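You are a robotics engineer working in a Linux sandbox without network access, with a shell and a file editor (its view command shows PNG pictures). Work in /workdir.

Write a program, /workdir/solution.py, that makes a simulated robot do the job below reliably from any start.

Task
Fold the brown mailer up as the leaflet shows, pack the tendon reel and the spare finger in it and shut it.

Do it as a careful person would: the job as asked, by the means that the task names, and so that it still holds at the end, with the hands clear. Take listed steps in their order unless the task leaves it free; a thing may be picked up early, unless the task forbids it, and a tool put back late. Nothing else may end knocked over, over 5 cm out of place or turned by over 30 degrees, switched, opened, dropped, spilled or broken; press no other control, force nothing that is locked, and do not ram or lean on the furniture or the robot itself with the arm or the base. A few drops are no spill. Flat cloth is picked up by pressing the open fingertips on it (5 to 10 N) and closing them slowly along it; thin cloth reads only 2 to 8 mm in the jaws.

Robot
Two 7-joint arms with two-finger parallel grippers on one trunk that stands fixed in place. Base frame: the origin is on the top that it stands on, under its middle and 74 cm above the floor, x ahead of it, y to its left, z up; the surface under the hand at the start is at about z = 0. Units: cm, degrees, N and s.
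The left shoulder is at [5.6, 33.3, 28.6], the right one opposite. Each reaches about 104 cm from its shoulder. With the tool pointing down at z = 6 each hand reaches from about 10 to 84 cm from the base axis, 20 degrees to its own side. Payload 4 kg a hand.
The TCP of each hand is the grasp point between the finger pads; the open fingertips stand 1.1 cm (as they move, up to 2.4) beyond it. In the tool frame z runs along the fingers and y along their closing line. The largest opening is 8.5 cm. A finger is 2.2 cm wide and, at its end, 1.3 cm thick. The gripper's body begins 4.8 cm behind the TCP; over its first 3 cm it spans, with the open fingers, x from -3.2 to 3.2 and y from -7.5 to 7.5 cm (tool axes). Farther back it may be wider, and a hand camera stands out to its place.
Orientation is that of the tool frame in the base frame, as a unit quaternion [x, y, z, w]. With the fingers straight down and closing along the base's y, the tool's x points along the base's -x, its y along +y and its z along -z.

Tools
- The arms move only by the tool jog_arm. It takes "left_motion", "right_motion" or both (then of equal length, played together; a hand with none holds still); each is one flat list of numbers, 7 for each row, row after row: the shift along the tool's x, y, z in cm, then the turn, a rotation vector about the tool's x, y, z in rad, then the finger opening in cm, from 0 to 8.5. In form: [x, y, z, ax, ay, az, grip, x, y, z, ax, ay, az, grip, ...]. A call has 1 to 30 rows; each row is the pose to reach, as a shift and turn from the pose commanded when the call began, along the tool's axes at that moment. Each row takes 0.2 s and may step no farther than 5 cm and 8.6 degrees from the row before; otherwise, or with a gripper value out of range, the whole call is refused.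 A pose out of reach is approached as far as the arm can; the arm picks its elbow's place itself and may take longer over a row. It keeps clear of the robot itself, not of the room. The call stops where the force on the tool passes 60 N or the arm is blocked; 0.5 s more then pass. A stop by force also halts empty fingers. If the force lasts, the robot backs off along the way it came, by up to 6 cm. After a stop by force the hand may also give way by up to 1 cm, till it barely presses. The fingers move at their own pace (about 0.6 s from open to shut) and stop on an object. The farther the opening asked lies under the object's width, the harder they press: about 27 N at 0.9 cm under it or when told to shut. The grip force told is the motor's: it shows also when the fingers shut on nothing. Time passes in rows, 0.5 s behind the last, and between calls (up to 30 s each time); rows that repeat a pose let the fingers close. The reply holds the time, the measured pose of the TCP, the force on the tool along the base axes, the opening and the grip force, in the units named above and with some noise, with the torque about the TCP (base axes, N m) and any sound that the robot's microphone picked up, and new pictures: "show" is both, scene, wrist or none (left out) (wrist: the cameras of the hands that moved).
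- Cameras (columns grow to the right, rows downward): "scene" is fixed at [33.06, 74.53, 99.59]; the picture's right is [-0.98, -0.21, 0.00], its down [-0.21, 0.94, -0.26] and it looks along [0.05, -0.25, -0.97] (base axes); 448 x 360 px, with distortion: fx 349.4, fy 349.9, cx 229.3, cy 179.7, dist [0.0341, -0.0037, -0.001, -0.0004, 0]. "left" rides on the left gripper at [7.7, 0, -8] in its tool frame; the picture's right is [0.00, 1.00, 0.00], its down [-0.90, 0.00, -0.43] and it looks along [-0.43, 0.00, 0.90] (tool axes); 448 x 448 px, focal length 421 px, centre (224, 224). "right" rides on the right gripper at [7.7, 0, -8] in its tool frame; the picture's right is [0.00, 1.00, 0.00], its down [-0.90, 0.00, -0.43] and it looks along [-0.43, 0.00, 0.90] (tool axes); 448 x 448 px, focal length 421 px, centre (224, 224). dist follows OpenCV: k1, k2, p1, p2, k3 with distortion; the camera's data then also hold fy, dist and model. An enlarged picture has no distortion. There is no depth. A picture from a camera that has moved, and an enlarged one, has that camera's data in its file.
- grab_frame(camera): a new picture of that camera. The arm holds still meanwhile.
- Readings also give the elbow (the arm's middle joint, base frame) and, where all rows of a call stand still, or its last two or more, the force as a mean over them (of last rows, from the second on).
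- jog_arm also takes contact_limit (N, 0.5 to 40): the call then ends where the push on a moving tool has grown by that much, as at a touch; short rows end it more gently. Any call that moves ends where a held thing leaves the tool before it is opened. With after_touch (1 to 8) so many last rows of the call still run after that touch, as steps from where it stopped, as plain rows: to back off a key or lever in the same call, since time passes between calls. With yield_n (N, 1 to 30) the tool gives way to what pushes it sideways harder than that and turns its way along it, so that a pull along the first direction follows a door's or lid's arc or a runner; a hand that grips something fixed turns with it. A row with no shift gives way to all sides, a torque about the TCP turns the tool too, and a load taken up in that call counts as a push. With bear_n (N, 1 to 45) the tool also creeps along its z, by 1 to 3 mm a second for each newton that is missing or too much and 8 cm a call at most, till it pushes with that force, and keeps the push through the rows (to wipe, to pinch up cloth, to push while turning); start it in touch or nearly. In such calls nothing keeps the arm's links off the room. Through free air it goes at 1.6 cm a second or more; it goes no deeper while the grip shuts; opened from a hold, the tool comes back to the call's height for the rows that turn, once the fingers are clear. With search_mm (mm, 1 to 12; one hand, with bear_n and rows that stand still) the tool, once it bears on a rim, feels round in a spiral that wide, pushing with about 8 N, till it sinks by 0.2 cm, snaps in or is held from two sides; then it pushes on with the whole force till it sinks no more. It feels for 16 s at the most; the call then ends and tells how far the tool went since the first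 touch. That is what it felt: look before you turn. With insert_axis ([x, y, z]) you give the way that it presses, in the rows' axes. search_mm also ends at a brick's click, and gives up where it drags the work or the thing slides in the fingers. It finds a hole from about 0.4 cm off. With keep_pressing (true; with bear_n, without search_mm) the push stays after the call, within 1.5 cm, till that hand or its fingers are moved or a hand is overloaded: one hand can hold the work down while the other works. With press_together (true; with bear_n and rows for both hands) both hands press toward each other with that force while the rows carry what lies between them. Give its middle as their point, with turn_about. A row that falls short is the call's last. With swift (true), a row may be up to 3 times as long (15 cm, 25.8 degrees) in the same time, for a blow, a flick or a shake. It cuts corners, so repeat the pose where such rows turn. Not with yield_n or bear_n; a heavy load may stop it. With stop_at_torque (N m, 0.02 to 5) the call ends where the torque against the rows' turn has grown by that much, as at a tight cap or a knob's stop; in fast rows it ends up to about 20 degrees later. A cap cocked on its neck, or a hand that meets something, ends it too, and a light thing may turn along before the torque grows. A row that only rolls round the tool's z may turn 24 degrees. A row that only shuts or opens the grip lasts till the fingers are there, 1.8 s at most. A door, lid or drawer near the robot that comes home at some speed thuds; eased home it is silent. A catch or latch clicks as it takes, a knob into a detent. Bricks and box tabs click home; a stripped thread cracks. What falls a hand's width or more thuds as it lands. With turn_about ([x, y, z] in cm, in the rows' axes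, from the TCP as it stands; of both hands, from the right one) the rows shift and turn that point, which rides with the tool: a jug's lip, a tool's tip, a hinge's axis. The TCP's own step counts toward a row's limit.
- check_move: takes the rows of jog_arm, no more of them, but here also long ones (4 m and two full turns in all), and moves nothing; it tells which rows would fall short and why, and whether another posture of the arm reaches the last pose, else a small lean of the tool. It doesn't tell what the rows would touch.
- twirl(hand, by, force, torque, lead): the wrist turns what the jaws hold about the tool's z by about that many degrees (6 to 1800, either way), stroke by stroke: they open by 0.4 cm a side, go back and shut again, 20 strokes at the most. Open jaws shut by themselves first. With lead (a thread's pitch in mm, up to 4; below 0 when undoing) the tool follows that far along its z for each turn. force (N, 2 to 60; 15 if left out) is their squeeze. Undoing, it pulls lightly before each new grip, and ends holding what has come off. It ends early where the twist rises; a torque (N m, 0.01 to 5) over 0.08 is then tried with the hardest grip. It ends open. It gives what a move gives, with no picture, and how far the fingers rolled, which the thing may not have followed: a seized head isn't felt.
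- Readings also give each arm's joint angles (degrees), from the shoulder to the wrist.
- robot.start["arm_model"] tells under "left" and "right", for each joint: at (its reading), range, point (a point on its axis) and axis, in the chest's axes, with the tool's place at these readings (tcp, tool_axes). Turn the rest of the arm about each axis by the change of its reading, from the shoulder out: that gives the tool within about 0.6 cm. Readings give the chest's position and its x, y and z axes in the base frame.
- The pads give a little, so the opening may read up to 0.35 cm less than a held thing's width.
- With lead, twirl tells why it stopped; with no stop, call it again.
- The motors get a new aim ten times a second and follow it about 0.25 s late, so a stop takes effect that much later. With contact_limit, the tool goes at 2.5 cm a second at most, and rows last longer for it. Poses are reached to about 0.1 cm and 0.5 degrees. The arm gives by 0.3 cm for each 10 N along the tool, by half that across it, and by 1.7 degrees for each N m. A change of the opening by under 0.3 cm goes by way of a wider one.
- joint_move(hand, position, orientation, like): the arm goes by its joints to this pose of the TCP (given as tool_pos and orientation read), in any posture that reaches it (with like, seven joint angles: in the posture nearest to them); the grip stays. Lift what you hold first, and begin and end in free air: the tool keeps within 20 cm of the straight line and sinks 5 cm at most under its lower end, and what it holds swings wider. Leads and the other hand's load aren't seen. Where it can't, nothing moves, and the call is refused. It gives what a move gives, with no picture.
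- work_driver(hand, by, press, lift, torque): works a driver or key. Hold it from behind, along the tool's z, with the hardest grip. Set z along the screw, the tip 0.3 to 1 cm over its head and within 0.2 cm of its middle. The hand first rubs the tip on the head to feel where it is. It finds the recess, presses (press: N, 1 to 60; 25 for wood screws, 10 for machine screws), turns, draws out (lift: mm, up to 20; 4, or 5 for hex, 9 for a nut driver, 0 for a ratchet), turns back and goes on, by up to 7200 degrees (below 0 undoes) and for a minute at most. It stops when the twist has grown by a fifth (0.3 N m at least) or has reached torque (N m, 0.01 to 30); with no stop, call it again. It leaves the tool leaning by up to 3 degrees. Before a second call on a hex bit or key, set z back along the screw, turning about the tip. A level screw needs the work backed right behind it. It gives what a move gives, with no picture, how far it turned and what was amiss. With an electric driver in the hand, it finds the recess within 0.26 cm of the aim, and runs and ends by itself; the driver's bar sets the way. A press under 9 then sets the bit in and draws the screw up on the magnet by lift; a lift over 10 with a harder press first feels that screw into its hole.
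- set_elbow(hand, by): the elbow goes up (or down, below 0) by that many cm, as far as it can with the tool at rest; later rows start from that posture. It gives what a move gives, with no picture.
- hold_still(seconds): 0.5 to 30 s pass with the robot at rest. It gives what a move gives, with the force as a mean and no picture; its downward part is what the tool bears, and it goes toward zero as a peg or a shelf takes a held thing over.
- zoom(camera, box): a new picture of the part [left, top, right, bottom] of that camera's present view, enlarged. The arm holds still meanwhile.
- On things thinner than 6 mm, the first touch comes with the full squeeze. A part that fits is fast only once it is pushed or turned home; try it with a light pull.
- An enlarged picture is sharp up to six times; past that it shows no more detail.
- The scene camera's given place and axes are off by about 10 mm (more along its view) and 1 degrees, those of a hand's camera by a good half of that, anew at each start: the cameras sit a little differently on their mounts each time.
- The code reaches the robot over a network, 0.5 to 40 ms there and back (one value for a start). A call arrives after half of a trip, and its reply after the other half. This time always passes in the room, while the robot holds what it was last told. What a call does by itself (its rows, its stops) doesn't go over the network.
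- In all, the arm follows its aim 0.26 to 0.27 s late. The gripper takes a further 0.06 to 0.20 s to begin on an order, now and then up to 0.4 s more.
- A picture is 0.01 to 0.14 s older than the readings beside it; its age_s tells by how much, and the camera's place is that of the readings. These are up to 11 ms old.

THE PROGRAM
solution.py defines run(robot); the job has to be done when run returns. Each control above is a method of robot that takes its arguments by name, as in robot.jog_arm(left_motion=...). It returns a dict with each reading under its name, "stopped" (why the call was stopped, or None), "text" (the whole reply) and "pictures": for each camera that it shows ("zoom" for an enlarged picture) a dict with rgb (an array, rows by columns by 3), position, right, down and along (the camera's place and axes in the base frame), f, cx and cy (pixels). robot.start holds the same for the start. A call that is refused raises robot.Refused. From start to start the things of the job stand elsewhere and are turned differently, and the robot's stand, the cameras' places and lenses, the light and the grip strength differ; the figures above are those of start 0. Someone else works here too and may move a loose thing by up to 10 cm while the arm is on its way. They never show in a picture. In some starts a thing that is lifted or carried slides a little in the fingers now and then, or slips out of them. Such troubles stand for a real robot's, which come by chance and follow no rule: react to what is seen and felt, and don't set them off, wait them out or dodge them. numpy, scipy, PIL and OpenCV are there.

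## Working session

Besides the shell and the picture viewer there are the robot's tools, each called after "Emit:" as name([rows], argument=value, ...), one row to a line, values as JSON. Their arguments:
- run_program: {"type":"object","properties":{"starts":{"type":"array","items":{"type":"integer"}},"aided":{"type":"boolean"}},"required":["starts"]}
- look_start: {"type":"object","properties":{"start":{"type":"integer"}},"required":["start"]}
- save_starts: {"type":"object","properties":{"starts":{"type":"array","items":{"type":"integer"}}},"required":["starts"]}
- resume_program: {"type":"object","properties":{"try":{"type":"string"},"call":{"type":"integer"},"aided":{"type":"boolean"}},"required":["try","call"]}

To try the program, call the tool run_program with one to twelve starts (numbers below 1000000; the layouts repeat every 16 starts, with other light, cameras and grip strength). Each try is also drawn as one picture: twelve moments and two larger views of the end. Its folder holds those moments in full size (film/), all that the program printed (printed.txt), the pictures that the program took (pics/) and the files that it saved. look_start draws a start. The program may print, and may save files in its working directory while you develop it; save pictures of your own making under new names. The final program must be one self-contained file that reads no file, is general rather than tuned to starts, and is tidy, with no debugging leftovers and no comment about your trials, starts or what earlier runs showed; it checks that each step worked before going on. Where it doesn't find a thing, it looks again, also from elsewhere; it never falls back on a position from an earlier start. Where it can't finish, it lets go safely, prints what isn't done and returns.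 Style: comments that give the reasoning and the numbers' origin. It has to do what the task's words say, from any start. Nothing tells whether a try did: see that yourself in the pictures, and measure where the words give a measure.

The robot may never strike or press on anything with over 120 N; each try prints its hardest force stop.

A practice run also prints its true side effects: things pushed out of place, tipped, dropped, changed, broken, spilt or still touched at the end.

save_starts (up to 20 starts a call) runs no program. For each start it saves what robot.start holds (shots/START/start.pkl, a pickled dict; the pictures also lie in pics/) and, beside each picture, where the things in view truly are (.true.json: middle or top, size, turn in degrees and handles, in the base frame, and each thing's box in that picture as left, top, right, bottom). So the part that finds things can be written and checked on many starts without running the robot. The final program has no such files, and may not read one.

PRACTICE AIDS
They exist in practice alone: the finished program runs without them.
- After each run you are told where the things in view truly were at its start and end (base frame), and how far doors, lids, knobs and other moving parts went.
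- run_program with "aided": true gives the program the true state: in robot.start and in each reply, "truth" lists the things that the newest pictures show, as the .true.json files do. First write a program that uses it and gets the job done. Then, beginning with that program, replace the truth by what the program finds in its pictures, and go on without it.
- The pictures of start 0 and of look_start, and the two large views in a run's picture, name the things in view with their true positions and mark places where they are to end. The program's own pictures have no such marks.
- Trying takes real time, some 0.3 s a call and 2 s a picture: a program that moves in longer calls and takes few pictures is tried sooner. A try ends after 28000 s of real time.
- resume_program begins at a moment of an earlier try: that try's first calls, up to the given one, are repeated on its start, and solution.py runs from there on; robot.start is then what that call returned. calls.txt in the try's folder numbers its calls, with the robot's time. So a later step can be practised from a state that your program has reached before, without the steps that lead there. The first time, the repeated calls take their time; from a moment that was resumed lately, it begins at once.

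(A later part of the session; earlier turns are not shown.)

```bash
cd /workdir; sed -n 270,530p src/g_job.py
```

```text
            if margin > 0 and norm(pose.p + Z * 9 - arms.pose(hand).p) < 2 and norm(rotvec(pose.R.T @ arms.pose(hand).R)) < 0.2:
                break
        else:
            raise Trouble(f'the {item.name} keeps being moved')
        arms.move(hand, shifted([pose], Z * 9) + shifted([pose], Z * 3))
        if arms.move(hand, [pose], contact_limit=4):
            raise Trouble(f'a finger came down on the {item.name}')
        arms.grip(hand, item.size[1] - SQUEEZE)
        if not self.is_holding(item, hand):
            raise Trouble(f'the jaws missed the {item.name}')
        half = np.array(item.size) / 2
        balls = to_world(self.lying[item], np.linspace(half[1] - half[0], half[0] - half[1], 5)[:, None] * X + half[2] * Z)
        arms.loads[hand] = np.column_stack([(balls - pose.p) @ pose.R, np.full(5, half[1] + 0.4)])
        self.carried = item, hand, arms.aim[hand]
        self.note(item, None)
        if arms.shift(hand, Z * 4, stride=1) or not self.is_holding(item, hand):
            raise Trouble(f'the {item.name} slipped out')

    def set_down(self, pose):
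        """Lower what is carried to a pose, then on until it or the hand touches, and let go."""
        arms, (item, hand, _) = self.arms, self.carried
        if arms.move(hand, [pose._replace(grip=item.size[1] - SQUEEZE)], contact_limit=4) and arms.pose(hand).p[2] > pose.p[2] + 1.2:
            arms.shift(hand, Z * 3)
            raise Trouble(f'the {item.name} met something on its way down')
        if not self.is_holding(item, hand):
            raise Trouble(f'the {item.name} slipped out')
        arms.touch(hand, Z * (pose.p[2] - OVER_FLOOR - 0.2 - arms.pose(hand).p[2]), 1.5)
        arms.loads, self.carried, self.left_at = {}, None, arms.pose(hand).p
        arms.shift(hand, Z * 0.1)
        arms.grip(hand, item.size[1] + 0.8)
        arms.shift(hand, Z * 10, stride=2)

    def set_aside(self, item, swept):
        """Take an item to a free spot of the table, well away from these points."""
        strokes = pack_step(item, {}).prepare().strokes
        _, hand, k = max((min(margin, 2.5) - lean_of(pose.R) / 50, hand, k) for hand in HANDS
                         for k, (pose, margin) in enumerate(self.picks(item, hand, strokes, self.card_dots())))
        stroke = strokes[k]
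        self.pick(item, hand, stroke)
        spots = level_grid((15, 0), 75, 4).reshape(-1, 3)
        spots = spots[(self.room.table.depth(spots) > 10) & (self.room.gap(spots + Z) > 10)]
        sites = np.concatenate([spots + Z * yaw for yaw in range(0, 360, 45)])
        poses = placed(sites, Pose(stroke[-1].p - (*item.place, 0), stroke[-1].R, np.full(len(sites), item.size[1] - SQUEEZE)))
        merit = np.minimum(spatial.KDTree(swept[:, :2]).query(sites[:, :2])[0], 22) - 0.15 * norm(poses.p - self.arms.pose(hand).p)
        merit += 15 * np.minimum(comfort(self.room, hand, poses), 2) - np.maximum(-poses.p[:, 0], -15)   # not behind the trunk
        for k in np.argsort(-merit)[:40:8]:
            pose = picked(poses, k)
            if self.travel(hand, pose._replace(p=pose.p + Z * 7), then=stacked([pose])):
                self.set_down(pose)
                return self.locate(item, self.left_at)
        raise Trouble(f'no free way to set the {item.name} aside')

    def pack(self, step, plan):
        item, hand = step.subject, plan.worker
        self.pick(item, hand, plan.stroke)
        for _ in range(3):
            path = [placed(self.site, pose._replace(grip=item.size[1] - SQUEEZE)) for pose in plan.stroke]
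            if not self.travel(hand, path[0], then=stacked(path)):
                raise Trouble('no free way to the box')
            if not self.moved_meanwhile([hand]):
                break
        self.set_down(path[-1])

    def is_packed(self, item):
        """Look into the box.  If the item is not there, it is looked for on the table."""
        views = []
        for _ in range(2):
            spot = to_world(self.site, (*item.place, 1.7))
            views += self.look_at(spot, 30, unlike=views, worth=lambda camera: 300 * in_sight(
                camera, self.site, self.seen, ring(2.5, 1.7) + (*item.place, 0)).mean())
            site, match = find_item(views[-1:], item, None, spot) if views else (spot, 0)
            if match > 0.55 and (abs(to_local(self.site, site * [1, 1, 0]))[:2] < (HALF_X - 2, HALF_Y - 0.5)).all():
                return True
        return False


# ---------------------------------------------------------------------------- the job

class Job(Packing):
    def in_the_way(self, slides, cell):
        """The points that the card sweeps on its way to a site, and the items near them."""
        swept = to_world(slides.route(cell)[:, None], slides.rim).reshape(-1, 3)
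        return swept, [item for item, site in self.lying.items() if norm((swept - site)[:, :2]).min() < 13]

    def clear_the_way(self, steps):
        """Set aside the items that keep the card from a site for the first of these steps."""
        self.mind([])
        slides = Slides(self.room, self.site, self.folds, tight=True)
        cell = better_site(self.room, slides, steps, 0.9)
        swept, items = (None, []) if cell is None else self.in_the_way(slides, cell)
        self.mind(self.lying)
        for item in items:
            self.set_aside(item, swept)

    def reposition(self, steps, wanted=0.9, tight=False):
        """Slide the card to a site that suits these steps, if there is one."""
        slides = Slides(self.room, self.site, self.folds, tight)
        self.rate_picks(steps, raised_dots({}))
        cell = better_site(self.room, slides, steps, wanted, self.lying.values() if steps[0].kind == 'pack' else ())
        if cell is not None and slides.cost[cell] > 0:
            for item in self.in_the_way(slides, cell)[1]:
                before = self.lying[item]
                self.locate(item)
                if norm((self.lying[item] - before)[:2]) > 1:
                    raise Trouble(f'the {item.name} has been moved')
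            self.slide(slides, cell)
            self.find_card()
        return cell is not None

    def rate_picks(self, steps, card_dots):
        """A way to set an item in the box is only as good as the pick that it needs."""
        for step in steps:
            if step.kind == 'pack':
                step.limit = {hand: np.minimum([3 * margin for _, margin in self.picks(step.subject, hand, step.prepare().strokes, card_dots)], 3)
                              for hand in HANDS}

    def choose(self, steps):
        """The ways to do the first of these steps, after sliding the card if it has none where it lies."""
        step = steps[0]
        if step.kind != 'pack':                                   # until then the items are in the way of some sites
            steps = list(itertools.takewhile(lambda later: later.kind != 'pack', steps))

        def options():
            self.rate_picks([step], self.card_dots())
            return list(itertools.islice(plans(self.room, step, self.site, self.held), 0, 24, 6))

        found = [] if any(site_distance(self.site, site) < 3 for site in step.barred) else options()
        if found and found[0].margin >= (0.8 if self.folds else 0.2):
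            return found
        self.let_go()
        if not (self.reposition(steps) or found or self.reposition(steps, tight=True)):
            self.clear_the_way(steps)
            if not self.reposition(steps, tight=True):
                self.reposition(steps[:1], 0.25, True)
        return options()

    def get_ready(self, plan):
        """Bring both hands to the start of a plan, if there is a way, without a new hold being taken yet."""
        holder, start = OTHER[plan.worker], placed(self.site, plan.stroke[0])
        if self.held and self.held[0] == holder and self.held[1] is plan.hold and self.try_flights([(plan.worker, start)]):
            return True
        self.let_go()
        if plan.hold is None:
            return self.travel(plan.worker, start, then=placed(self.site, stacked(some(plan.stroke, 9))))
        return self.meet({plan.worker: start, holder: placed(self.site, plan.hold.hover)})

    def attempt(self, steps):
        """One try at the first of these steps.  Returns whether the hands got as far as doing it."""
        self.pondering_since = None
        for item in LOOKS:
            if item not in self.lying and item not in self.packed:
                self.locate(item, self.left_at)
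        step, options = steps[0], self.choose(steps)
        if step.kind == 'pack' and options:
            self.let_go()
            step.tried.append((options[0].worker, options[0].number))
            if len(step.tried) % 3 == 0:
                step.barred.append(self.site)
            self.pack(step, options[0])
            return True
        plan = next(filter(self.get_ready, options), None)
        if plan is None:
            step.barred.append(self.site)
            raise Trouble('no free way to the card' if options else 'no place where the hands can do it')
        if not self.held and self.moved_meanwhile(HANDS if plan.hold else [plan.worker]):
            return False
        step.tried.append((plan.worker, plan.number))
        if plan.hold and not self.held:
            self.take_hold(OTHER[plan.worker], plan.hold, 25 if plan.hold.kind == 'rim' else 36)
        self.bend(step, plan)
        return True

    def worked(self, step, clicked):
        """Look at what a try has done."""
        if step.kind == 'pack':
            if step.subject not in self.lying and self.is_packed(step.subject):
                self.packed.append(step.subject)
                return True
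            self.find_card()
            self.locate(step.subject, self.lying.get(step.subject, self.left_at))
            return False
        if self.held and self.held[1].kind != 'pinch':            # that one serves for many steps, and hides little
            self.let_go()
        self.find_card(step)
        unheard = step.kind in ('roll', 'seat') and not clicked and len(step.tried) < 4
        return all(self.seen.get(name, 0) >= least for name, least in step.goal.items()) and not unheard

    def back_off(self):
        """After a mishap: put down what is carried and take both hands off the card."""
        arms = self.arms
        for hand in HANDS:
            arms.settle(hand, True)
        if self.carried:
            item, hand, taken = self.carried
            self.left_at = arms.pose(hand).p
            if self.is_holding(item, hand) and self.travel(hand, taken._replace(p=taken.p + Z * 6)):
                self.set_down(taken._replace(p=taken.p + Z * OVER_FLOOR))
                self.note(item, self.left_at * [1, 1, 0])
            arms.loads, self.carried = {}, None
        for hand in HANDS:
            if arms.pose(hand).p[2] < 24 and not (self.held and self.held[0] == hand):
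                arms.grip(hand, min(arms.pose(hand).grip + 2, OPEN))
                arms.move(hand, [backed_off(arms.aim[hand], 7)], stride=1.5)
        self.let_go()

    def recover(self):
        self.pondering_since = None
        for _ in range(2):
            with contextlib.suppress(Trouble):
                return self.back_off()

    def judge(self, step, clicked):
        """A mishap on the way to a look is no reason to give up yet."""
        for _ in range(2):
            try:
                return self.worked(step, clicked)
            except Trouble:
                self.recover()
        return self.worked(step, clicked)

    def do(self, steps):
        """Try the first of these steps until it is seen to have worked."""
        step, clicks = steps[0], self.arms.clicks
        if step.kind == 'upright':                                # the lid's crease may have taken more of the bend, or less
            step = step.again(self.seen)
        for _ in range(10):
            try:
                if not self.attempt([step, *steps[1:]]):
                    continue
                why = 'it did not stay'
            except Trouble as trouble:
                why = str(trouble)
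                self.recover()
            if self.judge(step, self.arms.clicks > clicks):
                self.folds = step.after
                return
            print(f'Trying again to {step.title}: {why}.')
            if step.kind in ('wall', 'upright', 'ear', 'roll', 'seat', 'shut'):
                step = step.again(self.seen)
        raise Trouble('it failed time and again')


def run(robot):
    job, steps = Job(robot), leaflet_steps()
    try:
        job.survey()
        while steps:
            job.do(steps)
            steps.pop(0)
        job.rise()
        print('The mailer is folded, packed and shut.')
    except Trouble as trouble:
        print(f'Giving up: {trouble}. Not done:', '; '.join(step.title for step in steps) or 'taking the hands away')
        job.recover()
        with contextlib.suppress(Trouble):
            job.rise()
```

```bash
cd /workdir; sed -n 326,345p src/b_strokes.py; cat dev/x5.py; cat dev/log.py; cat dev/ed.py; cat build
```

```text
def seat_stroke(side, folds, camera, lean):
    """Press on top of a side whose tab has caught on the edge of its slot without clicking home."""
    R = leaned(upright(camera), Y, lean)
    on_top = pushing(f'{side} wall top', (SIGN[side] * (HALF_X + HEIGHT + 0.3), 0), folds, R)
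    return [(on_top._replace(p=on_top.p + Z * height), folds) for height in (4, 0.8, 0, 0.8, 4)]


# The reel goes to the back and the spare finger across the front, clear of where the wings and the
# tuck flap come down.  `camera` is the hand's heading there, `tips` their height above the item's underside.
Item = namedtuple('Item', 'name size place camera tips yaws')
REEL = Item('tendon reel', (5, 5, 1.7), (1.0, 1.6), 90, 0.35, range(0, 360, 20))
FINGER = Item('spare finger', (11.5, 1.8, 1.9), (0, -2.1), 0, 0.7, (0, 180))
SQUEEZE = 1.2                             # asked under an item's width: the full grip
OVER_FLOOR = 1.8                          # from this high on, an item is lowered by feel


def grasp(item, camera, lean):
    """The hand round an item that lies at the origin, leaned about its closing line."""
def st(j,hand,names,tag):
    a=j.arms; F=a.force(hand)@rot(Z,j.site[2]); P=a.pose(hand); gf=a.reading[f'{hand}_gripper_force']
    T=TRUTH; tip=to_local(tsite('brown mailer'),P.p+P.R[:,2]*2.4)
    log('    >',tag,tip.round(1),'F',F.round(0)+0.,f'g {P.grip:.2f} {gf:.0f}N',' '.join(f'{SHORT(k)}={T[k]["now"]:.0f}' for k in names if k in T),'C'*a.clicks)
@wrapm(Bending,'bend')
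def _(old,self,step,plan):
    arms,hand=self.arms,plan.worker
    if step.kind not in('roll','shut','wall') or step.subject=='front wall': return old(self,step,plan)
    mv=arms.move; S=step.subject
    def pieces(h,poses,**k):
        if h!=hand or len(poses)<20 or k or not sys._getframe(1).f_code.co_name=='bend': return mv(h,poses,**k)
        n=len(poses)
        if step.kind=='roll':
            N=[f'{S} {p}' for p in SIDE_PARTS[:3]]+[f'{S} back ear','back wall']; c0=arms.clicks; i=0
            for j in (n-30,n-25,n-22,n-19,n-18,n-17,n-16,n-13,n-4):
                if j>i: mv(h,poses[i:j]); i=j; st(self,h,N,j-n)
            if arms.clicks==c0:
                P=poses[-5]; up=lambda z,g:Pose(P.p+Z*z,P.R,g)
                mv(h,[up(0,1.1)]*4+[up(1,1.1),up(2.2,1.1),up(2.2,1.1)]); st(self,h,N,'open')
                mv(h,[up(2.2-.2*i,max(.9-.15*i,0)) for i in range(12)]); st(self,h,N,'pump')
            r=mv(h,poses[-4:]); st(self,h,N,'end'); return r
        N=['back wall','lid','tuck flap']+(['front wall','left lid wing','right lid wing'] if step.kind=='shut' else []); w=4 if step.kind=='shut' else 8
        st(self,h,N,'start')
        for i in range(0,n,w):
            r=mv(h,poses[i:i+w]); st(self,h,N,i+w)
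            if r: return r
    arms.move=pieces
    try: old(self,step,plan)
    finally: del arms.move

# ======================= development logging (works aided and unaided) =======================
import pickle,os,time,sys,traceback,base64
np.set_printoptions(precision=2,suppress=True,linewidth=200)
TRUTH={}; NCALL=[-1]; REC=[]; T0=time.time(); JOB=[None]; TAG=['survey']; LOGF=open('log.txt','w')
CHEAT=globals().get('CHEAT',False); STATE=globals().get('STATE'); SAVE=globals().get('SAVE',True)
def log(*a): print(f'{JOB[0].arms.reading["t"]:4.0f}s c{NCALL[0]}',*a,file=LOGF,flush=True)
def note_truth(r):
    for t in r.get('truth') or []:
        if t['name']!='lid': TRUTH[t['name'].replace('brown mailer ','')]=t
def wrapm(cls,name):
    def deco(f):
        old=getattr(cls,name); setattr(cls,name,lambda self,*a,**k:f(old,self,*a,**k))
    return deco
@wrapm(Arms,'call')
def _(old,self,control,**k):
    NCALL[0]+=1; b4=self.reading; r=old(self,control,**k); note_truth(r)
    if 'left_tool_pos' in r:
        K=[f'{h}_{w}' for h in HANDS for w in('tool_pos','orientation','joint angles','elbow')]
        if 'left_joint angles' in r: pickle.dump((NCALL[0],control,k,{h:tuple(p) for h,p in self.aim.items()},{q:b4[q] for q in K},{q:r[q] for q in K},r['stopped']),open('moves.pkl','ab'))
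        for h in HANDS:
            g=JOB[0].room.gap(np.array(r[f'{h}_elbow'],float)[None],JOB[0].room.furniture)[0]
            if g<8 and f'{h}_motion' in k: log(f'   elbow {h} {g:.1f} from furniture, {norm(posture(h,*self.pose(h)[:2])[0]-r[f"{h}_elbow"]):.1f} off')
    if len(r['text'])>9 and ('click' in r['text'] or 'thud' in r['text']): log('   heard',[l[:60] for l in r['text'].split('\n') if 'click' in l or 'thud' in l])
    if r.get('stopped') and 'as much as was asked' not in r['stopped']: log('   stop:',r['stopped'][:110])
    for ln in r['text'].split('\n'):
        if control=='jog_arm' and ('out of reach' in ln or 'sound' in ln.lower()): log('   ~',ln[:130])
    return r
SHORT=lambda n:''.join(w[0] for w in n.split()) if n not in('lid','left lid wing','right lid wing') else {'lid':'lid','left lid wing':'lwing','right lid wing':'rwing'}[n]
def tfolds(): return {k:t['now'] for k,t in TRUTH.items() if k in PANELS and 'now' in t}
def tsite(n): t=TRUTH[n]; return np.array([*t['centre'][:2],t['yaw']],float)
def serr(site,n='brown mailer'):
    if n not in TRUTH: return np.zeros(3)
    t=tsite(n); return np.r_[to_local(t,site*[1,1,0])[:2],wrap(site[2]-t[2])].round(1)+0.
@wrapm(Looking,'view')
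def _(old,self,hand):
    v=old(self,hand)
    if SAVE and TAG[0]!='survey':
        REC.append(dict(tag=TAG[0],call=NCALL[0],hand=hand,p=v.p,R=v.R,f=v.f,centre=v.centre,balls=v.balls,png=cv2.imencode('.png',v.rgb)[1],
                    error=v.lens.error.copy(),wood=v.lens.wood,site=self.site.copy(),seen=dict(self.seen),truth={k:(t.get('now'),t.get('centre'),t.get('yaw')) for k,t in TRUTH.items()}))
        pickle.dump(REC[-1],open('rec.pkl','ab')); REC.clear()
    return v
@wrapm(Looking,'survey')
def _(old,self):
    JOB[0]=self; note_truth(self.arms.robot.start); old(self)
    log('survey',self.site,serr(self.site),self.room.table,self.room.leaflet,[(s,serr(s,i.name)) for i,s in self.lying.items()],[l.error for l in self.lenses.values()]); TAG[0]='x'
FITS=[]
_rc=read_card
def read_card(*a): FITS.append(_rc(*a)); return FITS[-1]
NF=[0]
@wrapm(Looking,'find_card')
def _(old,self,step=None):
    names=family(step.goal) if step else ()
    NF[0]+=1; was,TAG[0]=TAG[0],('find',NF[0],step and step.title); FITS.clear(); before=self.site; fail=None
    try: old(self,step)
    except Trouble as t: fail=t
    TAG[0]=was; T=tfolds(); e=serr(self.site)
    log(f'  find{NF[0]}','prior',serr(before),'err',e,' '.join(f'{f.share:.2f}/{f.doubt:.2f}' for f in FITS),' '.join(f'{SHORT(k)}={v:.0f}'+(f'({T[k]:.0f})' if k in T else '') for k,v in self.seen.items() if k in names or abs(v-T.get(k,v))>6 or (not T and names)),fail or '')
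    if CHEAT:
        if fail or norm(e*[1,1,.2])>.45: log('  CHEAT site'); self.site=tsite('brown mailer')
        self.seen={k:T.get(k,v) or .1 for k,v in self.seen.items()}
    elif fail: raise fail
_fc=fit_card
def fit_card(*a,**k): LASTFIT[:]=LASTFIT[-1:]+[_fc(*a,**k)]; return LASTFIT[-1]
LASTFIT=[]
@wrapm(Looking,'card_has_moved')
def _(old,self,*a):
    NF[0]+=1; was,TAG[0]=TAG[0],('glance',NF[0],()); r=old(self,*a); TAG[0]=was; f,g=LASTFIT[-2:]
    log(f'  glance{NF[0]}','prior',serr(self.site),'fit',serr(f.site),f'{f.share:.2f}/{f.doubt:.2f} free {g.share:.2f}','ALARM' if r else '')
    return norm(serr(self.site)*[1,1,.2])>.6 if CHEAT else r
_fi=find_item
def find_item(views,item,*a):
    r=_fi(views,item,*a)
    if TAG[0]!='survey': log('  item',item.name,r[0],f'{r[1]:.2f}',serr(r[0],item.name))
    return r
@wrapm(Holding,'slide')
def _(old,self,sl,c): log('  slide',sl.cost[c].round(),sl.start,sl.sites[c]); old(self,sl,c)
@wrapm(Holding,'take_hold')
def _(old,self,hand,hold,force):
    old(self,hand,hold,force); H=hold.pose; log('  hold',hand,hold.kind,(H.p+H.R[:,2]*2).round(1),f'lean {lean_of(H.R):.0f} g {self.arms.pose(hand).grip:.2f}')
@wrapm(Bending,'start_flap')
def _(old,self,*a):
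    r=old(self,*a)
    if r is None: log('  flap slipped')
    return r
@wrapm(Bending,'bend')
def _(old,self,step,plan):
    R=plan.stroke[2].R; log('  bend',plan.worker,f'm {plan.margin:.1f}','axis',-R[:,2].round(1),'cam',R[:,0].round(1),'tip',(plan.stroke[2].p+R[:,2]*2.4).round(1)); old(self,step,plan)
@wrapm(Packing,'set_down')
def _(old,self,pose):
    h=self.carried[1]; t=self.arms.touch
    def tt(*a,**k):
        b=self.arms.force(h); r=t(*a,**k); log('  touch',r,'z',self.arms.pose(h).p[2].round(2),'of',(pose.p[2]-OVER_FLOOR).round(2),b,self.arms.force(h)); return r
    self.arms.touch=tt
    try: old(self,pose)
    finally: del self.arms.touch
@wrapm(Packing,'set_aside')
def _(old,self,item,swept): log('  set aside',item.name); old(self,item,swept); log('  now at',self.lying[item])
@wrapm(Job,'attempt')
def _(old,self,steps):
    try: return old(self,steps)
    except Trouble as t: log('  TROUBLE',t); raise
@wrapm(Job,'worked')
def _(old,self,step,clicked):
    r=old(self,step,clicked)
    if step.kind=='pack' and step.subject.name in TRUTH: t=TRUTH[step.subject.name]; log('  in box',to_local(tsite('brown mailer'),t['centre']),wrap(t['yaw']-tsite('brown mailer')[2]))
    if not r: log('  NOT DONE')
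    return r
@wrapm(Job,'do')
def _(old,self,steps):
    k=17-len(steps); h=self.held and (self.held[0],[i for i,x in enumerate(HOLDS) if x is self.held[1]][0])
    pickle.dump(dict(k=k,call=NCALL[0],site=self.site,folds=self.folds,seen=self.seen,held=h,anchor=self.anchor and (tuple(self.anchor[0]),self.anchor[1]),aim={h:tuple(p) for h,p in self.arms.aim.items()},
        table=tuple(self.room.table),leaflet=self.room.leaflet,lying={i.name:s for i,s in self.lying.items()},lens={h:(l.error,l.wood) for h,l in self.lenses.items()},pressing=self.arms.pressing,truth=TRUTH,
        reading={k:v for k,v in self.arms.reading.items() if k not in('pictures','truth','text','arm_model')}),open(f'state{k}.pkl','wb'))
    log(f'== {k} {steps[0].title} [{time.time()-T0:.0f}s]',self.site.round(1))
    if k>=globals().get('LAST',99): raise Trouble('dev stop')
    old(self,steps)
ARM_MODEL={'left': {'at': [-21.21, 26.53, 20.82, 86.28, -9.77, 68.96, -136.46], 'range': [[-175.0, 175.0], [-126.0, 126.0], [-175.0, 175.0], [2.0, 145.0], [-175.0, 175.0], [-117.0, 117.0], [-175.0, 175.0]], 'point': [[6.0, 33.0, -12.83], [5.81, 33.5, 0.0], [14.34, 37.49, 18.83], [23.5, 40.41, 37.55], [38.01, 53.33, 29.97], [45.19, 60.13, 26.17], [45.2, 60.13, 9.43]], 'axis': [[0.0, 0.0, -1.0], [-0.3618, 0.9323, 0.0], [0.4164, 0.1616, 0.8947], [-0.6346, 0.7563, 0.1588], [0.6767, 0.6431, -0.3586], [-0.6888, 0.725, 0.0004], [0.0001, 0.0006, -1.0]], 'slides': [False, False, False, False, False, False, False], 'tcp': [45.21, 60.14, -4.78], 'tool_axes': [[-1.0, 0.0002, -0.0001], [0.0002, 1.0, 0.0006], [0.0001, 0.0006, -1.0]]}, 'right': {'at': [49.74, 24.94, -0.73, 71.02, 0.36, 84.02, 129.58], 'range': [[-175.0, 175.0], [-126.0, 126.0], [-175.0, 175.0], [2.0, 145.0], [-175.0, 175.0], [-117.0, 117.0], [-175.0, 175.0]], 'point':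 [[6.0, -33.0, -12.83], [6.41, -33.35, 0.0], [12.63, -26.99, 19.08], [17.87, -19.82, 38.16], [30.58, -3.43, 36.0], [37.28, 4.71, 34.9], [37.28, 4.71, 18.16]], 'axis': [[0.0, 0.0, 1.0], [-0.7632, 0.6462, 0.0], [-0.2724, -0.3217, -0.9068], [-0.7705, 0.6374, 0.0054], [-0.6335, -0.7668, 0.1037], [-0.771, 0.6369, -0.001], [-0.0011, 0.0002, 1.0]], 'slides': [False, False, False, False, False, False, False], 'tcp': [37.3, 4.71, 3.95], 'tool_axes': [[-1.0, -0.0004, -0.0011], [-0.0004, 1.0, -0.0002], [0.0011, -0.0002, -1.0]]}}
if STATE:
    D={}; _ls=leaflet_steps
    def leaflet_steps(): return _ls()[D['k']:]
    @wrapm(Arms,'__init__')
    def _(old,self,robot,room):
        D.update(pickle.loads(base64.b64decode(STATE[min(STATE,key=lambda t:abs(t-robot.start.get('t',0)))]))); print('t',robot.start.get('t'),list(STATE),file=LOGF)
        if 'left_tool_pos' not in robot.start: robot.start.update(D['reading'])
        robot.start.setdefault('arm_model',ARM_MODEL); old(self,robot,room)
    def _resume(j):
        JOB[0]=j; TAG[0]='x'; TRUTH.update(D['truth']); NCALL[0]=D['call']; j.room=j.arms.room=Room(Table(*D['table']),D['leaflet']); j.site,j.folds,j.seen=D['site'],D['folds'],D['seen']
        for i in LOOKS: j.note(i,D['lying'].get(i.name))
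        j.packed=[i for i in LOOKS if i not in j.lying]
        j.held=D['held'] and (D['held'][0],HOLDS[D['held'][1]]); j.anchor=D['anchor'] and (Pose(*D['anchor'][0]),D['anchor'][1]); j.arms.pressing=D['pressing']
        j.arms.aim={h:Pose(*p) for h,p in D['aim'].items()}
        for h,l in j.lenses.items(): l.error,l.wood=D['lens'][h]
    Looking.survey=_resume
_run=run
_print=print
def print(*a,**k):
    if 'file' in k: return _print(*a,**k)
    log('PRINT',*a); t=' '.join(map(str,a))
    if not t.startswith('Trying'): _print(t[:110])
def run(robot):
    import ctypes,glob,cProfile
    cv2.setNumThreads(1)
    for f in glob.glob(os.path.dirname(np.__file__)+'/../numpy.libs/*openblas*'): ctypes.CDLL(f).scipy_openblas_set_num_threads64_(1)
    P=cProfile.Profile() if globals().get('PROF') else None
    try:
        P.runcall(_run,robot) if P else _run(robot)
        P and P.dump_stats('run.prof')
    except Exception: traceback.print_exc(file=LOGF); LOGF.flush(); print('CRASH',traceback.format_exc()[-300:])
    log('end',f'[{time.time()-T0:.0f}s, cpu {time.process_time():.0f}]',' '.join(f'{SHORT(k)}={v:.0f}' for k,v in tfolds().items()))
def sub(f,a,b):
    f='/workdir/'+f; s=open(f).read(); assert s.count(a)==1,(f,s.count(a),a); open(f,'w').write(s.replace(a,b))
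def cut(f,a,b,new):
    f='/workdir/'+f; s=open(f).read(); assert s.count(a)==1,(f,s.count(a),a); i=s.index(a); j=s.index(b,i) if b else len(s); open(f,'w').write(s[:i]+new+s[j:])
#!/bin/sh
# ./build [FLAG=value ...] [dev/xN.py] : src parts + development logging (+ experiment);  ./build final : the program alone
if [ "$1" = final ]; then cat src/[a-g]_*.py > solution.py
else { cat src/[a-g]_*.py; for a in "$@"; do case "$a" in dev/x*.py) ;; *.py) cat "$a";; *) echo "$a";; esac; done; cat dev/log.py; for a in "$@"; do case "$a" in dev/x*.py) cat "$a";; esac; done; } > solution.py; fi
python -m py_compile solution.py
```

```bash
cd /workdir; cat dev/mock.py; for s in 12 13 14; do echo == $s; tail -n 25 /tmp/mock/$s/log.txt | cut -c1-200; done; cat /tmp/m1.txt; sed -n '/^def read_card/,/^def /p;/^def in_sight/,/^def /p' src/e_views.py
```

```text
import sys,glob,os,pickle,time
os.makedirs('/tmp/mock',exist_ok=True); S=int(sys.argv[1]); os.makedirs(f'/tmp/mock/{S}',exist_ok=True); os.chdir(f'/tmp/mock/{S}')
for f in sorted(glob.glob('/workdir/src/[a-g]_*.py'))+['/workdir/dev/tables.py']: exec(compile(open(f).read(),f,'exec'))
rng=np.random.default_rng(S); L={k:np.array(v,float) for k,v in LAY[S%16].items()}; L.setdefault('leaflet',np.array(LEAF.get(S%16,(0,0,0)),float))
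STEP=['']
class Robot:
    class Refused(Exception): pass
    def __init__(s):
        st=pickle.load(open(f'/workdir/shots/{S%16}/start.pkl','rb')); s.t=0
        s.P={h:Pose(np.array(st[h+'_tool_pos'])+[0,0,15],Rotation.from_quat(st[h+'_orientation']).as_matrix(),8.5) for h in HANDS}; s.start=s.read()
    def read(s,stopped=None):
        r=dict(t=s.t,stopped=stopped,text='click'*('side' in STEP[0]))
        for h,P in s.P.items(): r|={h+'_tool_pos':P.p,h+'_orientation':Rotation.from_matrix(P.R).as_quat(),h+'_grip_width':P.grip,h+'_wrist_force':[0,0,0],h+'_wrist_torque':[0,0,0],h+'_elbow':posture(h,P.p,P.R)[0]}
        return r
    def jog_arm(s,**k):
        h=[h for h in HANDS if h+'_motion' in k][0]; rows=np.reshape(k[h+'_motion'],(-1,7)); P=JOB[0].arms.aim[h]; r=rows[-1]; s.t+=.5+.2*len(rows); stop=None; d=P.R@r[:3]
        assert len(rows)<=30 and 0<=rows[:,6].min() and rows[:,6].max()<=8.5
        if k.get('contact_limit',9)<3: d=d*.55; stop='touch as much as was asked'
        if 'bear_n' in k: w=P.R@k['insert_axis']; d=d-w*k['bear_n']*(.015+.015*(w@P.R[:,2])**2)
        g={3.8:5,.6:1.8}.get(round(r[6],3),max(r[6],.23))
        s.P[h]=Pose(P.p+d,P.R@Rotation.from_rotvec(r[3:6]).as_matrix(),g); return s.read(stop)
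def view(self,hand): return hand_camera(self.arms.pose(hand),COLUMNS)
Looking.view=view
def survey(j):
    j.room=j.arms.room=Room(table_of(S),L['leaflet']); j.site=L['brown mailer']+(S>15)*rng.normal(size=3)*[2,2,3]
    for i in LOOKS: j.note(i,L[i.name]+(S>15)*rng.normal(size=3)*[2,2,20])
    c=[]
    for h in HANDS*3: c+=j.look_at_card(c,[h])
    print('calibration views',len(c),file=LOGF)
    for i in LOOKS: j.locate(i)
Looking.survey=survey
def read_card(v,site,folds,names=None): return Fit(site+(S>15)*rng.normal(size=3)*[.3,.3,1],folds,1.*bool(v),.1)
def fit_card(v,site,folds,reach=0): return Fit(site,folds,1.,.1)
def find_item(v,item,table,near): return np.array([*near[:2],near[2] if table else 0]),1.
Arms.elbows=lambda s,h,rows:posture(h,*stacked(rows)[:2])[0]
Arms.raise_elbow=lambda *a:None
Holding.even_out=lambda *a:None
Bending.start_flap=lambda self,h,lift,b:b.p-rot(Z,self.site[2])@lift.out*1.3
SAVE=False
exec(compile(open('/workdir/dev/log.py').read(),'log.py','exec'))
@wrapm(Looking,'look_at')
def _(old,self,*a,**k):
    t=time.time(); NT[0]=0; r=old(self,*a,**k)
    if not r or NT[0]>1 or time.time()-t>3: log('   look',a[1],len(r),'tries',NT[0],f'{time.time()-t:.1f}s')
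    return r
NT=[0]
@wrapm(Job,'attempt')
def _(old,self,steps):
    STEP[0]=steps[0].title; return old(self,steps)
@wrapm(Flying,'try_flights')
def _(old,self,f):
    NT[0]+=1; return old(self,f)
run(Robot()); _print(S,'  ',f'{time.time()-T0:.0f}s cpu, sim {JOB[0].arms.reading["t"]:.0f}s, calls {NCALL[0]}')
== 12
 672s c295   find42 prior [0. 0. 0.] err [0. 0. 0.] 1.00/0.10  
 674s c296   item spare finger [ 22.67 -23.67   4.03] 1.00 [0. 0. 0.]
 674s c296   NOT DONE
 674s c296 PRINT Trying again to pack the spare finger: the left hand cannot get at the spare finger.
 674s c296   TROUBLE the left hand cannot get at the spare finger
 682s c301   find43 prior [0. 0. 0.] err [0. 0. 0.] 1.00/0.10  
 683s c302   item spare finger [ 22.67 -23.67   4.03] 1.00 [0. 0. 0.]
 683s c302   NOT DONE
 683s c302 PRINT Trying again to pack the spare finger: the left hand cannot get at the spare finger.
 683s c302   TROUBLE the left hand cannot get at the spare finger
 691s c307   find44 prior [0. 0. 0.] err [0. 0. 0.] 1.00/0.10  
 693s c308   item spare finger [ 22.67 -23.67   4.03] 1.00 [0. 0. 0.]
 693s c308   NOT DONE
 693s c308 PRINT Trying again to pack the spare finger: the left hand cannot get at the spare finger.
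 693s c308   slide 14.0 [  35.83   28.77 -254.33] [38.83 31.77 45.67]
 697s c310   glance45 prior [0. 0. 0.] fit [0. 0. 0.] 1.00/0.10 free 1.00 
 700s c312   hold left pinch [ 2.5 -5.1  3.4] lean 0 g 0.23
 712s c318   find46 prior [0. 0. 0.] err [0. 0. 0.] 1.00/0.10  
 712s c318   TROUBLE the left hand cannot get at the spare finger
 716s c320   find47 prior [0. 0. 0.] err [0. 0. 0.] 1.00/0.10  
 717s c321   item spare finger [ 22.67 -23.67   4.03] 1.00 [0. 0. 0.]
 717s c321   NOT DONE
 717s c321 PRINT Trying again to pack the spare finger: the left hand cannot get at the spare finger.
 717s c321 PRINT Giving up: it failed time and again. Not done: pack the spare finger; bend the left lid wing; bend the right lid wing; bend the tuck flap; shut the lid
 722s c324 end [160s, cpu 158] 
== 13
 180s c79   find7 prior [0. 0. 0.] err [0. 0. 0.] 1.00/0.10  
 200s c84   glance8 prior [0. 0. 0.] fit [0. 0. 0.] 1.00/0.10 free 1.00 
 205s c87   hold left flap [17.6 -0.1  0.7] lean 35 g 6.35
 205s c87   bend right m 1.5 axis [-0. -0.  1.] cam [ 0. -1.  0.] tip [-3.8 27.8  0. ]
 230s c98   find9 prior [0. 0. 0.] err [0. 0. 0.] 1.00/0.10 b=0 fw=73 bw=56 lid=20 
 230s c98 == 2 set the back wall upright [79s] [27.5 10.9 70. ]
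 240s c101   glance10 prior [0. 0. 0.] fit [0. 0. 0.] 1.00/0.10 free 1.00 
 245s c104   hold right flap [-17.7  -0.    0.9] lean 35 g 5.00
 245s c104   bend left m 1.8 axis [-0.2  0.2  0.9] cam [-1.  -0.1 -0.2] tip [-4.  11.2 16.2]
 285s c117   find11 prior [0. 0. 0.] err [0. 0. 0.] 1.00/0.10 b=0 fw=73 bw=88 lid=-43 lbe=-46 rbe=-46 
 285s c117 == 3 fold in the left back ear [82s] [27.5 10.9 70. ]
 287s c118   item spare finger [ 43.   -28.91   4.05] 1.00 [0. 0. 0.]
 289s c119   item tendon reel [ 43.   -40.     3.11] 1.00 [0. 0. 0.]
 289s c119   slide 33.0 [27.5 10.9 70. ] [ 21.5 -16.1 120. ]
 294s c121   glance12 prior [0. 0. 0.] fit [0. 0. 0.] 1.00/0.10 free 1.00 
 296s c123   hold left pinch [-5.5 -5.1  3.4] lean 0 g 0.23
 311s c129   find13 prior [0. 0. 0.] err [0. 0. 0.] 1.00/0.10  
 318s c131   glance14 prior [0. 0. 0.] fit [0. 0. 0.] 1.00/0.10 free 1.00 
 320s c133   hold left pinch [ 5.5 -5.1  3.4] lean 0 g 0.23
 320s c133   bend right m 1.9 axis [-0.7  0.2  0.6] cam [-0.7 -0.4 -0.6] tip [-10.4   9.4   3.3]
 335s c138   find15 prior [0. 0. 0.] err [0. 0. 0.] 1.00/0.10 b=0 fw=90 bw=88 lid=-43 lbe=88 rbe=-46 
 335s c138 == 4 fold in the left front ear [89s] [ 21.5 -16.1 120. ]
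 341s c140   bend right m 1.2 axis [-0.6  0.   0.8] cam [-0.7  0.5 -0.5] tip [-12.3  -6.8   3.1]
 353s c144   find16 prior [0. 0. 0.] err [0. 0. 0.] 1.00/0.10 b=0 fw=90 bw=88 lid=-43 lbe=88 rbe=-46 lfe=88 
 353s c144 == 5 fold in the right back ear [90s] [ 21.5 -16.1 120. ]
== 14
 487s c191   touch True z 3.32 of 2.62 [0. 0. 0.] [0. 0. 0.]
 492s c195   item tendon reel [26.74 -0.74  0.  ] 1.00 [0. 0. 0.]
 492s c195 == 12 pack the spare finger [94s] [ 25.  -0. 279.]
 497s c196   item spare finger [  19.8  -55.6 -101. ] 1.00 [0. 0. 0.]
 501s c200   TROUBLE no free way to the box
 506s c203   touch True z 4.03 of 3.33 [0. 0. 0.] [0. 0. 0.]
 519s c211   find29 prior [0. 0. 0.] err [0. 0. 0.] 1.00/0.10  
 521s c212   item spare finger [ 19.71 -56.06   0.  ] 1.00 [0. 0. 0.]
 521s c212   NOT DONE
 521s c212 PRINT Trying again to pack the spare finger: no free way to the box.
 521s c212   TROUBLE no place where the hands can do it
 529s c217   find30 prior [0. 0. 0.] err [0. 0. 0.] 1.00/0.10  
 531s c218   item spare finger [ 19.71 -56.06   0.  ] 1.00 [0. 0. 0.]
 531s c218   NOT DONE
 531s c218 PRINT Trying again to pack the spare finger: no place where the hands can do it.
 531s c218   TROUBLE no place where the hands can do it
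 539s c223   find31 prior [0. 0. 0.] err [0. 0. 0.] 1.00/0.10  
 540s c224   item spare finger [ 19.71 -56.06   0.  ] 1.00 [0. 0. 0.]
 540s c224   NOT DONE
 540s c224 PRINT Trying again to pack the spare finger: no place where the hands can do it.
 540s c224   TROUBLE no place where the hands can do it
 548s c229   find32 prior [0. 0. 0.] err [0. 0. 0.] 1.00/0.10  
 550s c230   item spare finger [ 19.71 -56.06   0.  ] 1.00 [0. 0. 0.]
 550s c230   NOT DONE
 550s c230 PRINT Trying again to pack the spare finger: no place where the hands can do it.
Giving up: it failed time and again. Not done: pack the spare finger; bend the left lid wing; bend the right l
12    160s cpu, sim 722s, calls 324
def in_sight(camera, site, folds, points):
    """Which points (mailer frame) the camera sees, past the robot and the card itself.

    Every panel is convex: it hides what is inside the pyramid from the eye through its outline, and beyond it.
    """
    (corners, following, middles, normals), eye = shades(*folds.items()), to_local(site, camera.p)
    rays, faces = (points - eye).T, np.cross(corners - eye, following - eye)
    faces *= np.sign(faces @ (middles - eye)[..., None])
    inside = (faces.reshape(-1, 3) @ rays >= 0).reshape(len(faces), 8, -1).all(1)
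    share = ((middles - eye) * normals).sum(1)[:, None] / (normals @ rays + 1e-9)
    return camera.sees(to_world(site, points)) & ~(inside & (share > 0) & ((1 - share) * norm(rays.T) > 0.5)).any(0)


def edge_profiles(view, points, further, reach):
def read_card(views, site, folds, step=None):
    """After a try at a step: place the card by the panels that it left alone, then try all shapes of the others."""
    moved = family(step.goal) if step else []
    rest, shapes = [name for name in PANELS if name not in moved], [folds]
    if 'back wall' in moved[:1] or 0 < folds.get('back wall', 0) < 35:
        # With that wall only just begun the card is tail-heavy, and may have rocked back onto it.
        shapes = [{**folds, 'base': angle} for angle in ((0, 7, 14, 21) if step else (0, folds['back wall']))]
    fit = None
    for shape in shapes:
        if fit is None or fit.share < 0.93:
            other = fit_card(views, site, shape, panels=rest)
            fit = other if fit is None or other.share > fit.share + 0.04 else fit
    if step is None:
        return fit

    def score(shape):
        return edge_score(views, fit.site, shape, moved) - sum(abs(shape[name] - folds.get(name, 0)) for name in step.goal) / 50

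    return fit_card(views, fit.site, max(step.outcomes(fit.folds), key=score), 0.5)
```

```bash
cd /workdir; pkill -f dev/mock.py; sed -i -E "s/(sub|cut)\('([a-g]_[a-z]+)'/\1('src\/\2.py'/" /tmp/e1.py; python /tmp/e1.py; ./build; grep -n "==\|TROUBLE\|slide\|aside" /tmp/mock/12/log.txt | cut -c1-150 | head -60; grep -n "==\|TROUBLE\|slide\|aside" /tmp/mock/14/log.txt | cut -c1-150 | head -50; cat dev/off.py; cat dev/tables.py | cut -c1-600
```

```text
3:  22s c8 == 0 raise the front wall [3s] [ 17.5  20.1 -76. ]
8:  59s c24 == 1 raise the back wall [5s] [ 17.5  20.1 -76. ]
9:  59s c24   set aside spare finger
14:  93s c39   set aside tendon reel
20: 121s c53   slide 32.0 [ 17.5  20.1 -76. ] [32.5 26.1 34. ]
28: 186s c79 == 2 set the back wall upright [37s] [32.5 26.1 34. ]
33: 234s c96 == 3 fold in the left back ear [39s] [32.5 26.1 34. ]
34: 234s c96   slide 31.0 [32.5 26.1 34. ] [ 23.5  47.1 304. ]
43: 302s c123 == 4 fold in the left front ear [53s] [ 23.5  47.1 -56. ]
46: 317s c128 == 5 fold in the right back ear [54s] [ 23.5  47.1 -56. ]
47: 320s c130   slide 8.0 [ 23.5  47.1 -56. ] [ 17.5  44.1 294. ]
55: 365s c150 == 6 fold in the right front ear [65s] [ 17.5  44.1 -66. ]
58: 379s c155 == 7 raise the right side [65s] [ 17.5  44.1 -66. ]
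61: 403s c164 == 8 roll in and lock the right side [66s] [ 17.5  44.1 -66. ]
62: 405s c166   slide 38.0 [ 17.5  44.1 -66. ] [29.5 23.1 24. ]
65: 413s c172   TROUBLE no hand can slide the card any further
68: 421s c177 PRINT Trying again to roll in and lock the right side: no hand can slide the card any further.
73: 443s c186 == 9 raise the left side [74s] [ 20.8  43.8 -64.3]
74: 445s c188   slide 36.0 [ 20.83  43.77 -64.33] [ 26.83  16.77 215.67]
82: 503s c211 == 10 roll in and lock the left side [86s] [  26.8   16.8 -144.3]
85: 519s c217 == 11 pack the tendon reel [86s] [  26.8   16.8 -144.3]
90: 553s c234 == 12 pack the spare finger [88s] [  26.8   16.8 -144.3]
91: 553s c234   TROUBLE the left hand cannot get at the spare finger
96: 563s c239   TROUBLE the left hand cannot get at the spare finger
101: 574s c245   TROUBLE the left hand cannot get at the spare finger
106: 586s c251   slide 32.0 [  26.83   16.77 -144.33] [ 29.83  40.77 135.67]
110: 609s c261   TROUBLE the left hand cannot get at the spare finger
115: 614s c264   TROUBLE the left hand cannot get at the spare finger
120: 625s c270   slide 8.0 [  29.83   40.77 -224.33] [ 32.83  34.77 125.67]
124: 645s c280   TROUBLE the left hand cannot get at the spare finger
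129: 650s c283   slide 9.0 [  32.83   34.77 -234.33] [ 35.83  28.77 105.67]
133: 669s c293   TROUBLE the left hand cannot get at the spare finger
138: 674s c296   TROUBLE the left hand cannot get at the spare finger
143: 683s c302   TROUBLE the left hand cannot get at the spare finger
148: 693s c308   slide 14.0 [  35.83   28.77 -254.33] [38.83 31.77 45.67]
152: 712s c318   TROUBLE the left hand cannot get at the spare finger
3:  22s c7 == 0 raise the front wall [4s] [ 19. -21.  99.]
8:  62s c23 == 1 raise the back wall [8s] [ 19. -21.  99.]
10:  65s c24   slide 27.0 [ 19. -21.  99.] [ 25.  -9. 199.]
18: 131s c52 == 2 set the back wall upright [31s] [ 25.  -9. 199.]
23: 177s c69 == 3 fold in the left back ear [34s] [ 25.  -9. 199.]
28: 198s c78 == 4 fold in the left front ear [35s] [ 25.  -9. 199.]
31: 215s c83 == 5 fold in the right back ear [36s] [ 25.  -9. 199.]
32: 217s c85   slide 29.0 [ 25.  -9. 199.] [ 25.   3. 319.]
40: 274s c106 == 6 fold in the right front ear [60s] [ 25.   3. 319.]
43: 292s c111 == 7 raise the right side [61s] [ 25.   3. 319.]
46: 317s c120 == 8 roll in and lock the right side [62s] [ 25.   3. 319.]
51: 353s c133 == 9 raise the left side [71s] [ 25.   3. 319.]
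56: 389s c147 == 10 roll in and lock the left side [72s] [ 25.   3. 319.]
57: 392s c149   slide 3.0 [ 25.   3. 319.] [ 25.  -0. 319.]
65: 439s c168 == 11 pack the tendon reel [82s] [ 25.  -0. 319.]
66: 442s c170   slide 8.0 [ 25.  -0. 319.] [ 25.  -0. 639.]
74: 492s c195 == 12 pack the spare finger [94s] [ 25.  -0. 279.]
76: 501s c200   TROUBLE no free way to the box
82: 521s c212   TROUBLE no place where the hands can do it
87: 531s c218   TROUBLE no place where the hands can do it
92: 540s c224   TROUBLE no place where the hands can do it
import sys,time,glob,pickle,os
exec(''.join(open(f).read() for f in sorted(glob.glob('/workdir/src/[abc]_*.py'))+['/workdir/dev/lay.py','/workdir/dev/tables.py']))
np.set_printoptions(precision=1,suppress=True,linewidth=200)
def world(s):
    T=truth_things(s); site=lambda t:np.array([*t['centre'][:2],t['yaw']])
    room=Room(table_of(s),LEAF.get(s) or site(T['leaflet']))
    things=[Thing(site(T[n]),T[n]['size']) for n in('tendon reel','spare finger') if n in T]
    room.set_things(things); return room,site(T['brown mailer']),things
if __name__=='__main__':
    steps=[s.prepare() for s in leaflet_steps() if s.kind!='pack']
    print('best possible',[round(float(np.minimum(np.minimum(3*s.stroke_room[:,None],3*getattr(s,'hold_room',1)),2*s.apart).max()),1) for s in steps])
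    for s in map(int,sys.argv[1:]):
        t=time.time(); room,site,things=world(s); print('== layout',s,site)
        k=0; line=''
        while k<len(steps):
            if k==11: room.set_things([])
            p=next(plans(room,steps[k],site),None)
            if p is None or p.margin<(.8 if k else .2):
                sl=Slides(room,site,steps[k].before); t1=time.time(); c=better_site(room,sl,steps[k:11] if k<11 else steps[k:],.9)
                if c is None and p is None:
                    sl=Slides(room,site,steps[k].before,True); c=better_site(room,sl,steps[k:11] if k<11 else steps[k:],.9); line+=' TIGHT'
                if c is None and p is None:
                    room.set_things([]); sl=Slides(room,site,steps[k].before,True); c=better_site(room,sl,steps[k:11] if k<11 else steps[k:],.9); line+=' PARK'
                c=[] if c is None else [c]
                if not c and p is None: line+=f'\n   STUCK at {steps[k].subject} reachable {np.isfinite(sl.cost).sum()}'; break
                if c: site=sl.sites[c[0]]; site[2]=wrap(site[2]); line+=f'\n   slide {sl.cost[c[0]]:.0f} to {site} [{time.time()-t1:.0f}s]: '; p=next(plans(room,steps[k],site))
            line+=f' {k}{p.worker[0]}{p.margin:.1f}'; k+=1
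        print(line,f'  ({time.time()-t:.0f}s)',flush=True)
# (yaw, low, high) per layout, rough
U1={0:86,1:88,2:88,3:88,4:90,5:76,6:86,7:88,8:86,9:86,10:86,11:76,12:60,15:86}
def table_of(s):
    s%=16
    if s==13: return Table(-90,np.array([-48,-7.]),np.array([72,63.]))
    if s==14: return Table(90,np.array([-61,-31.]),np.array([59,39.]))
    return Table(-135,np.array([-U1[s],-29.]),np.array([120-U1[s],41.]))
LEAF={4:(58,17,-135),14:(-25,-22,90)}

LAY={0: {'brown mailer': (23.5, 43.9, -108), 'tendon reel': (57.8, 48.8, 62), 'spare finger': (43.0, 64.9, -116), 'leaflet': (61.1, 22.2, -132)}, 1: {'brown mailer': (24.4, 38.9, -125), 'tendon reel': (54.5, 49.3, 73), 'spare finger': (43.5, 65.4, -147), 'leaflet': (57.0, 15.4, -140)}, 2: {'brown mailer': (27.5, 43.4, -108), 'tendon reel': (49.2, 59.3, 172), 'spare finger': (38.3, 64.7, -44), 'leaflet': (57.6, 15.3, -138)}, 3: {'brown mailer': (27.3, 42.4, -99), 'tendon reel': (54.5, 58.3, -154), 'spare finger': (38.5, 62.0, 118), 'leaflet': (56.8, 19.4, -128)}, 4: {'brown mailer': (29.5, 40.4
U1={0:86,1:86,2:86,3:86,4:95,5:76,6:86,7:86,8:81,9:86,10:86,11:76,12:66,15:96}
def table_of(s):
    s%=16
    if s==13: return Table(-90,np.array([-47,-6.5]),np.array([73,63.5]))
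    if s==14: return Table(90,np.array([-62,-31.]),np.array([58,39.]))
    return Table(-135,np.array([-U1[s]+.5,-26.]),np.array([120.5-U1[s],44.]))
LEAF={4:(68.4,30.8,-134),14:(-22.7,-26.1,95)}
```

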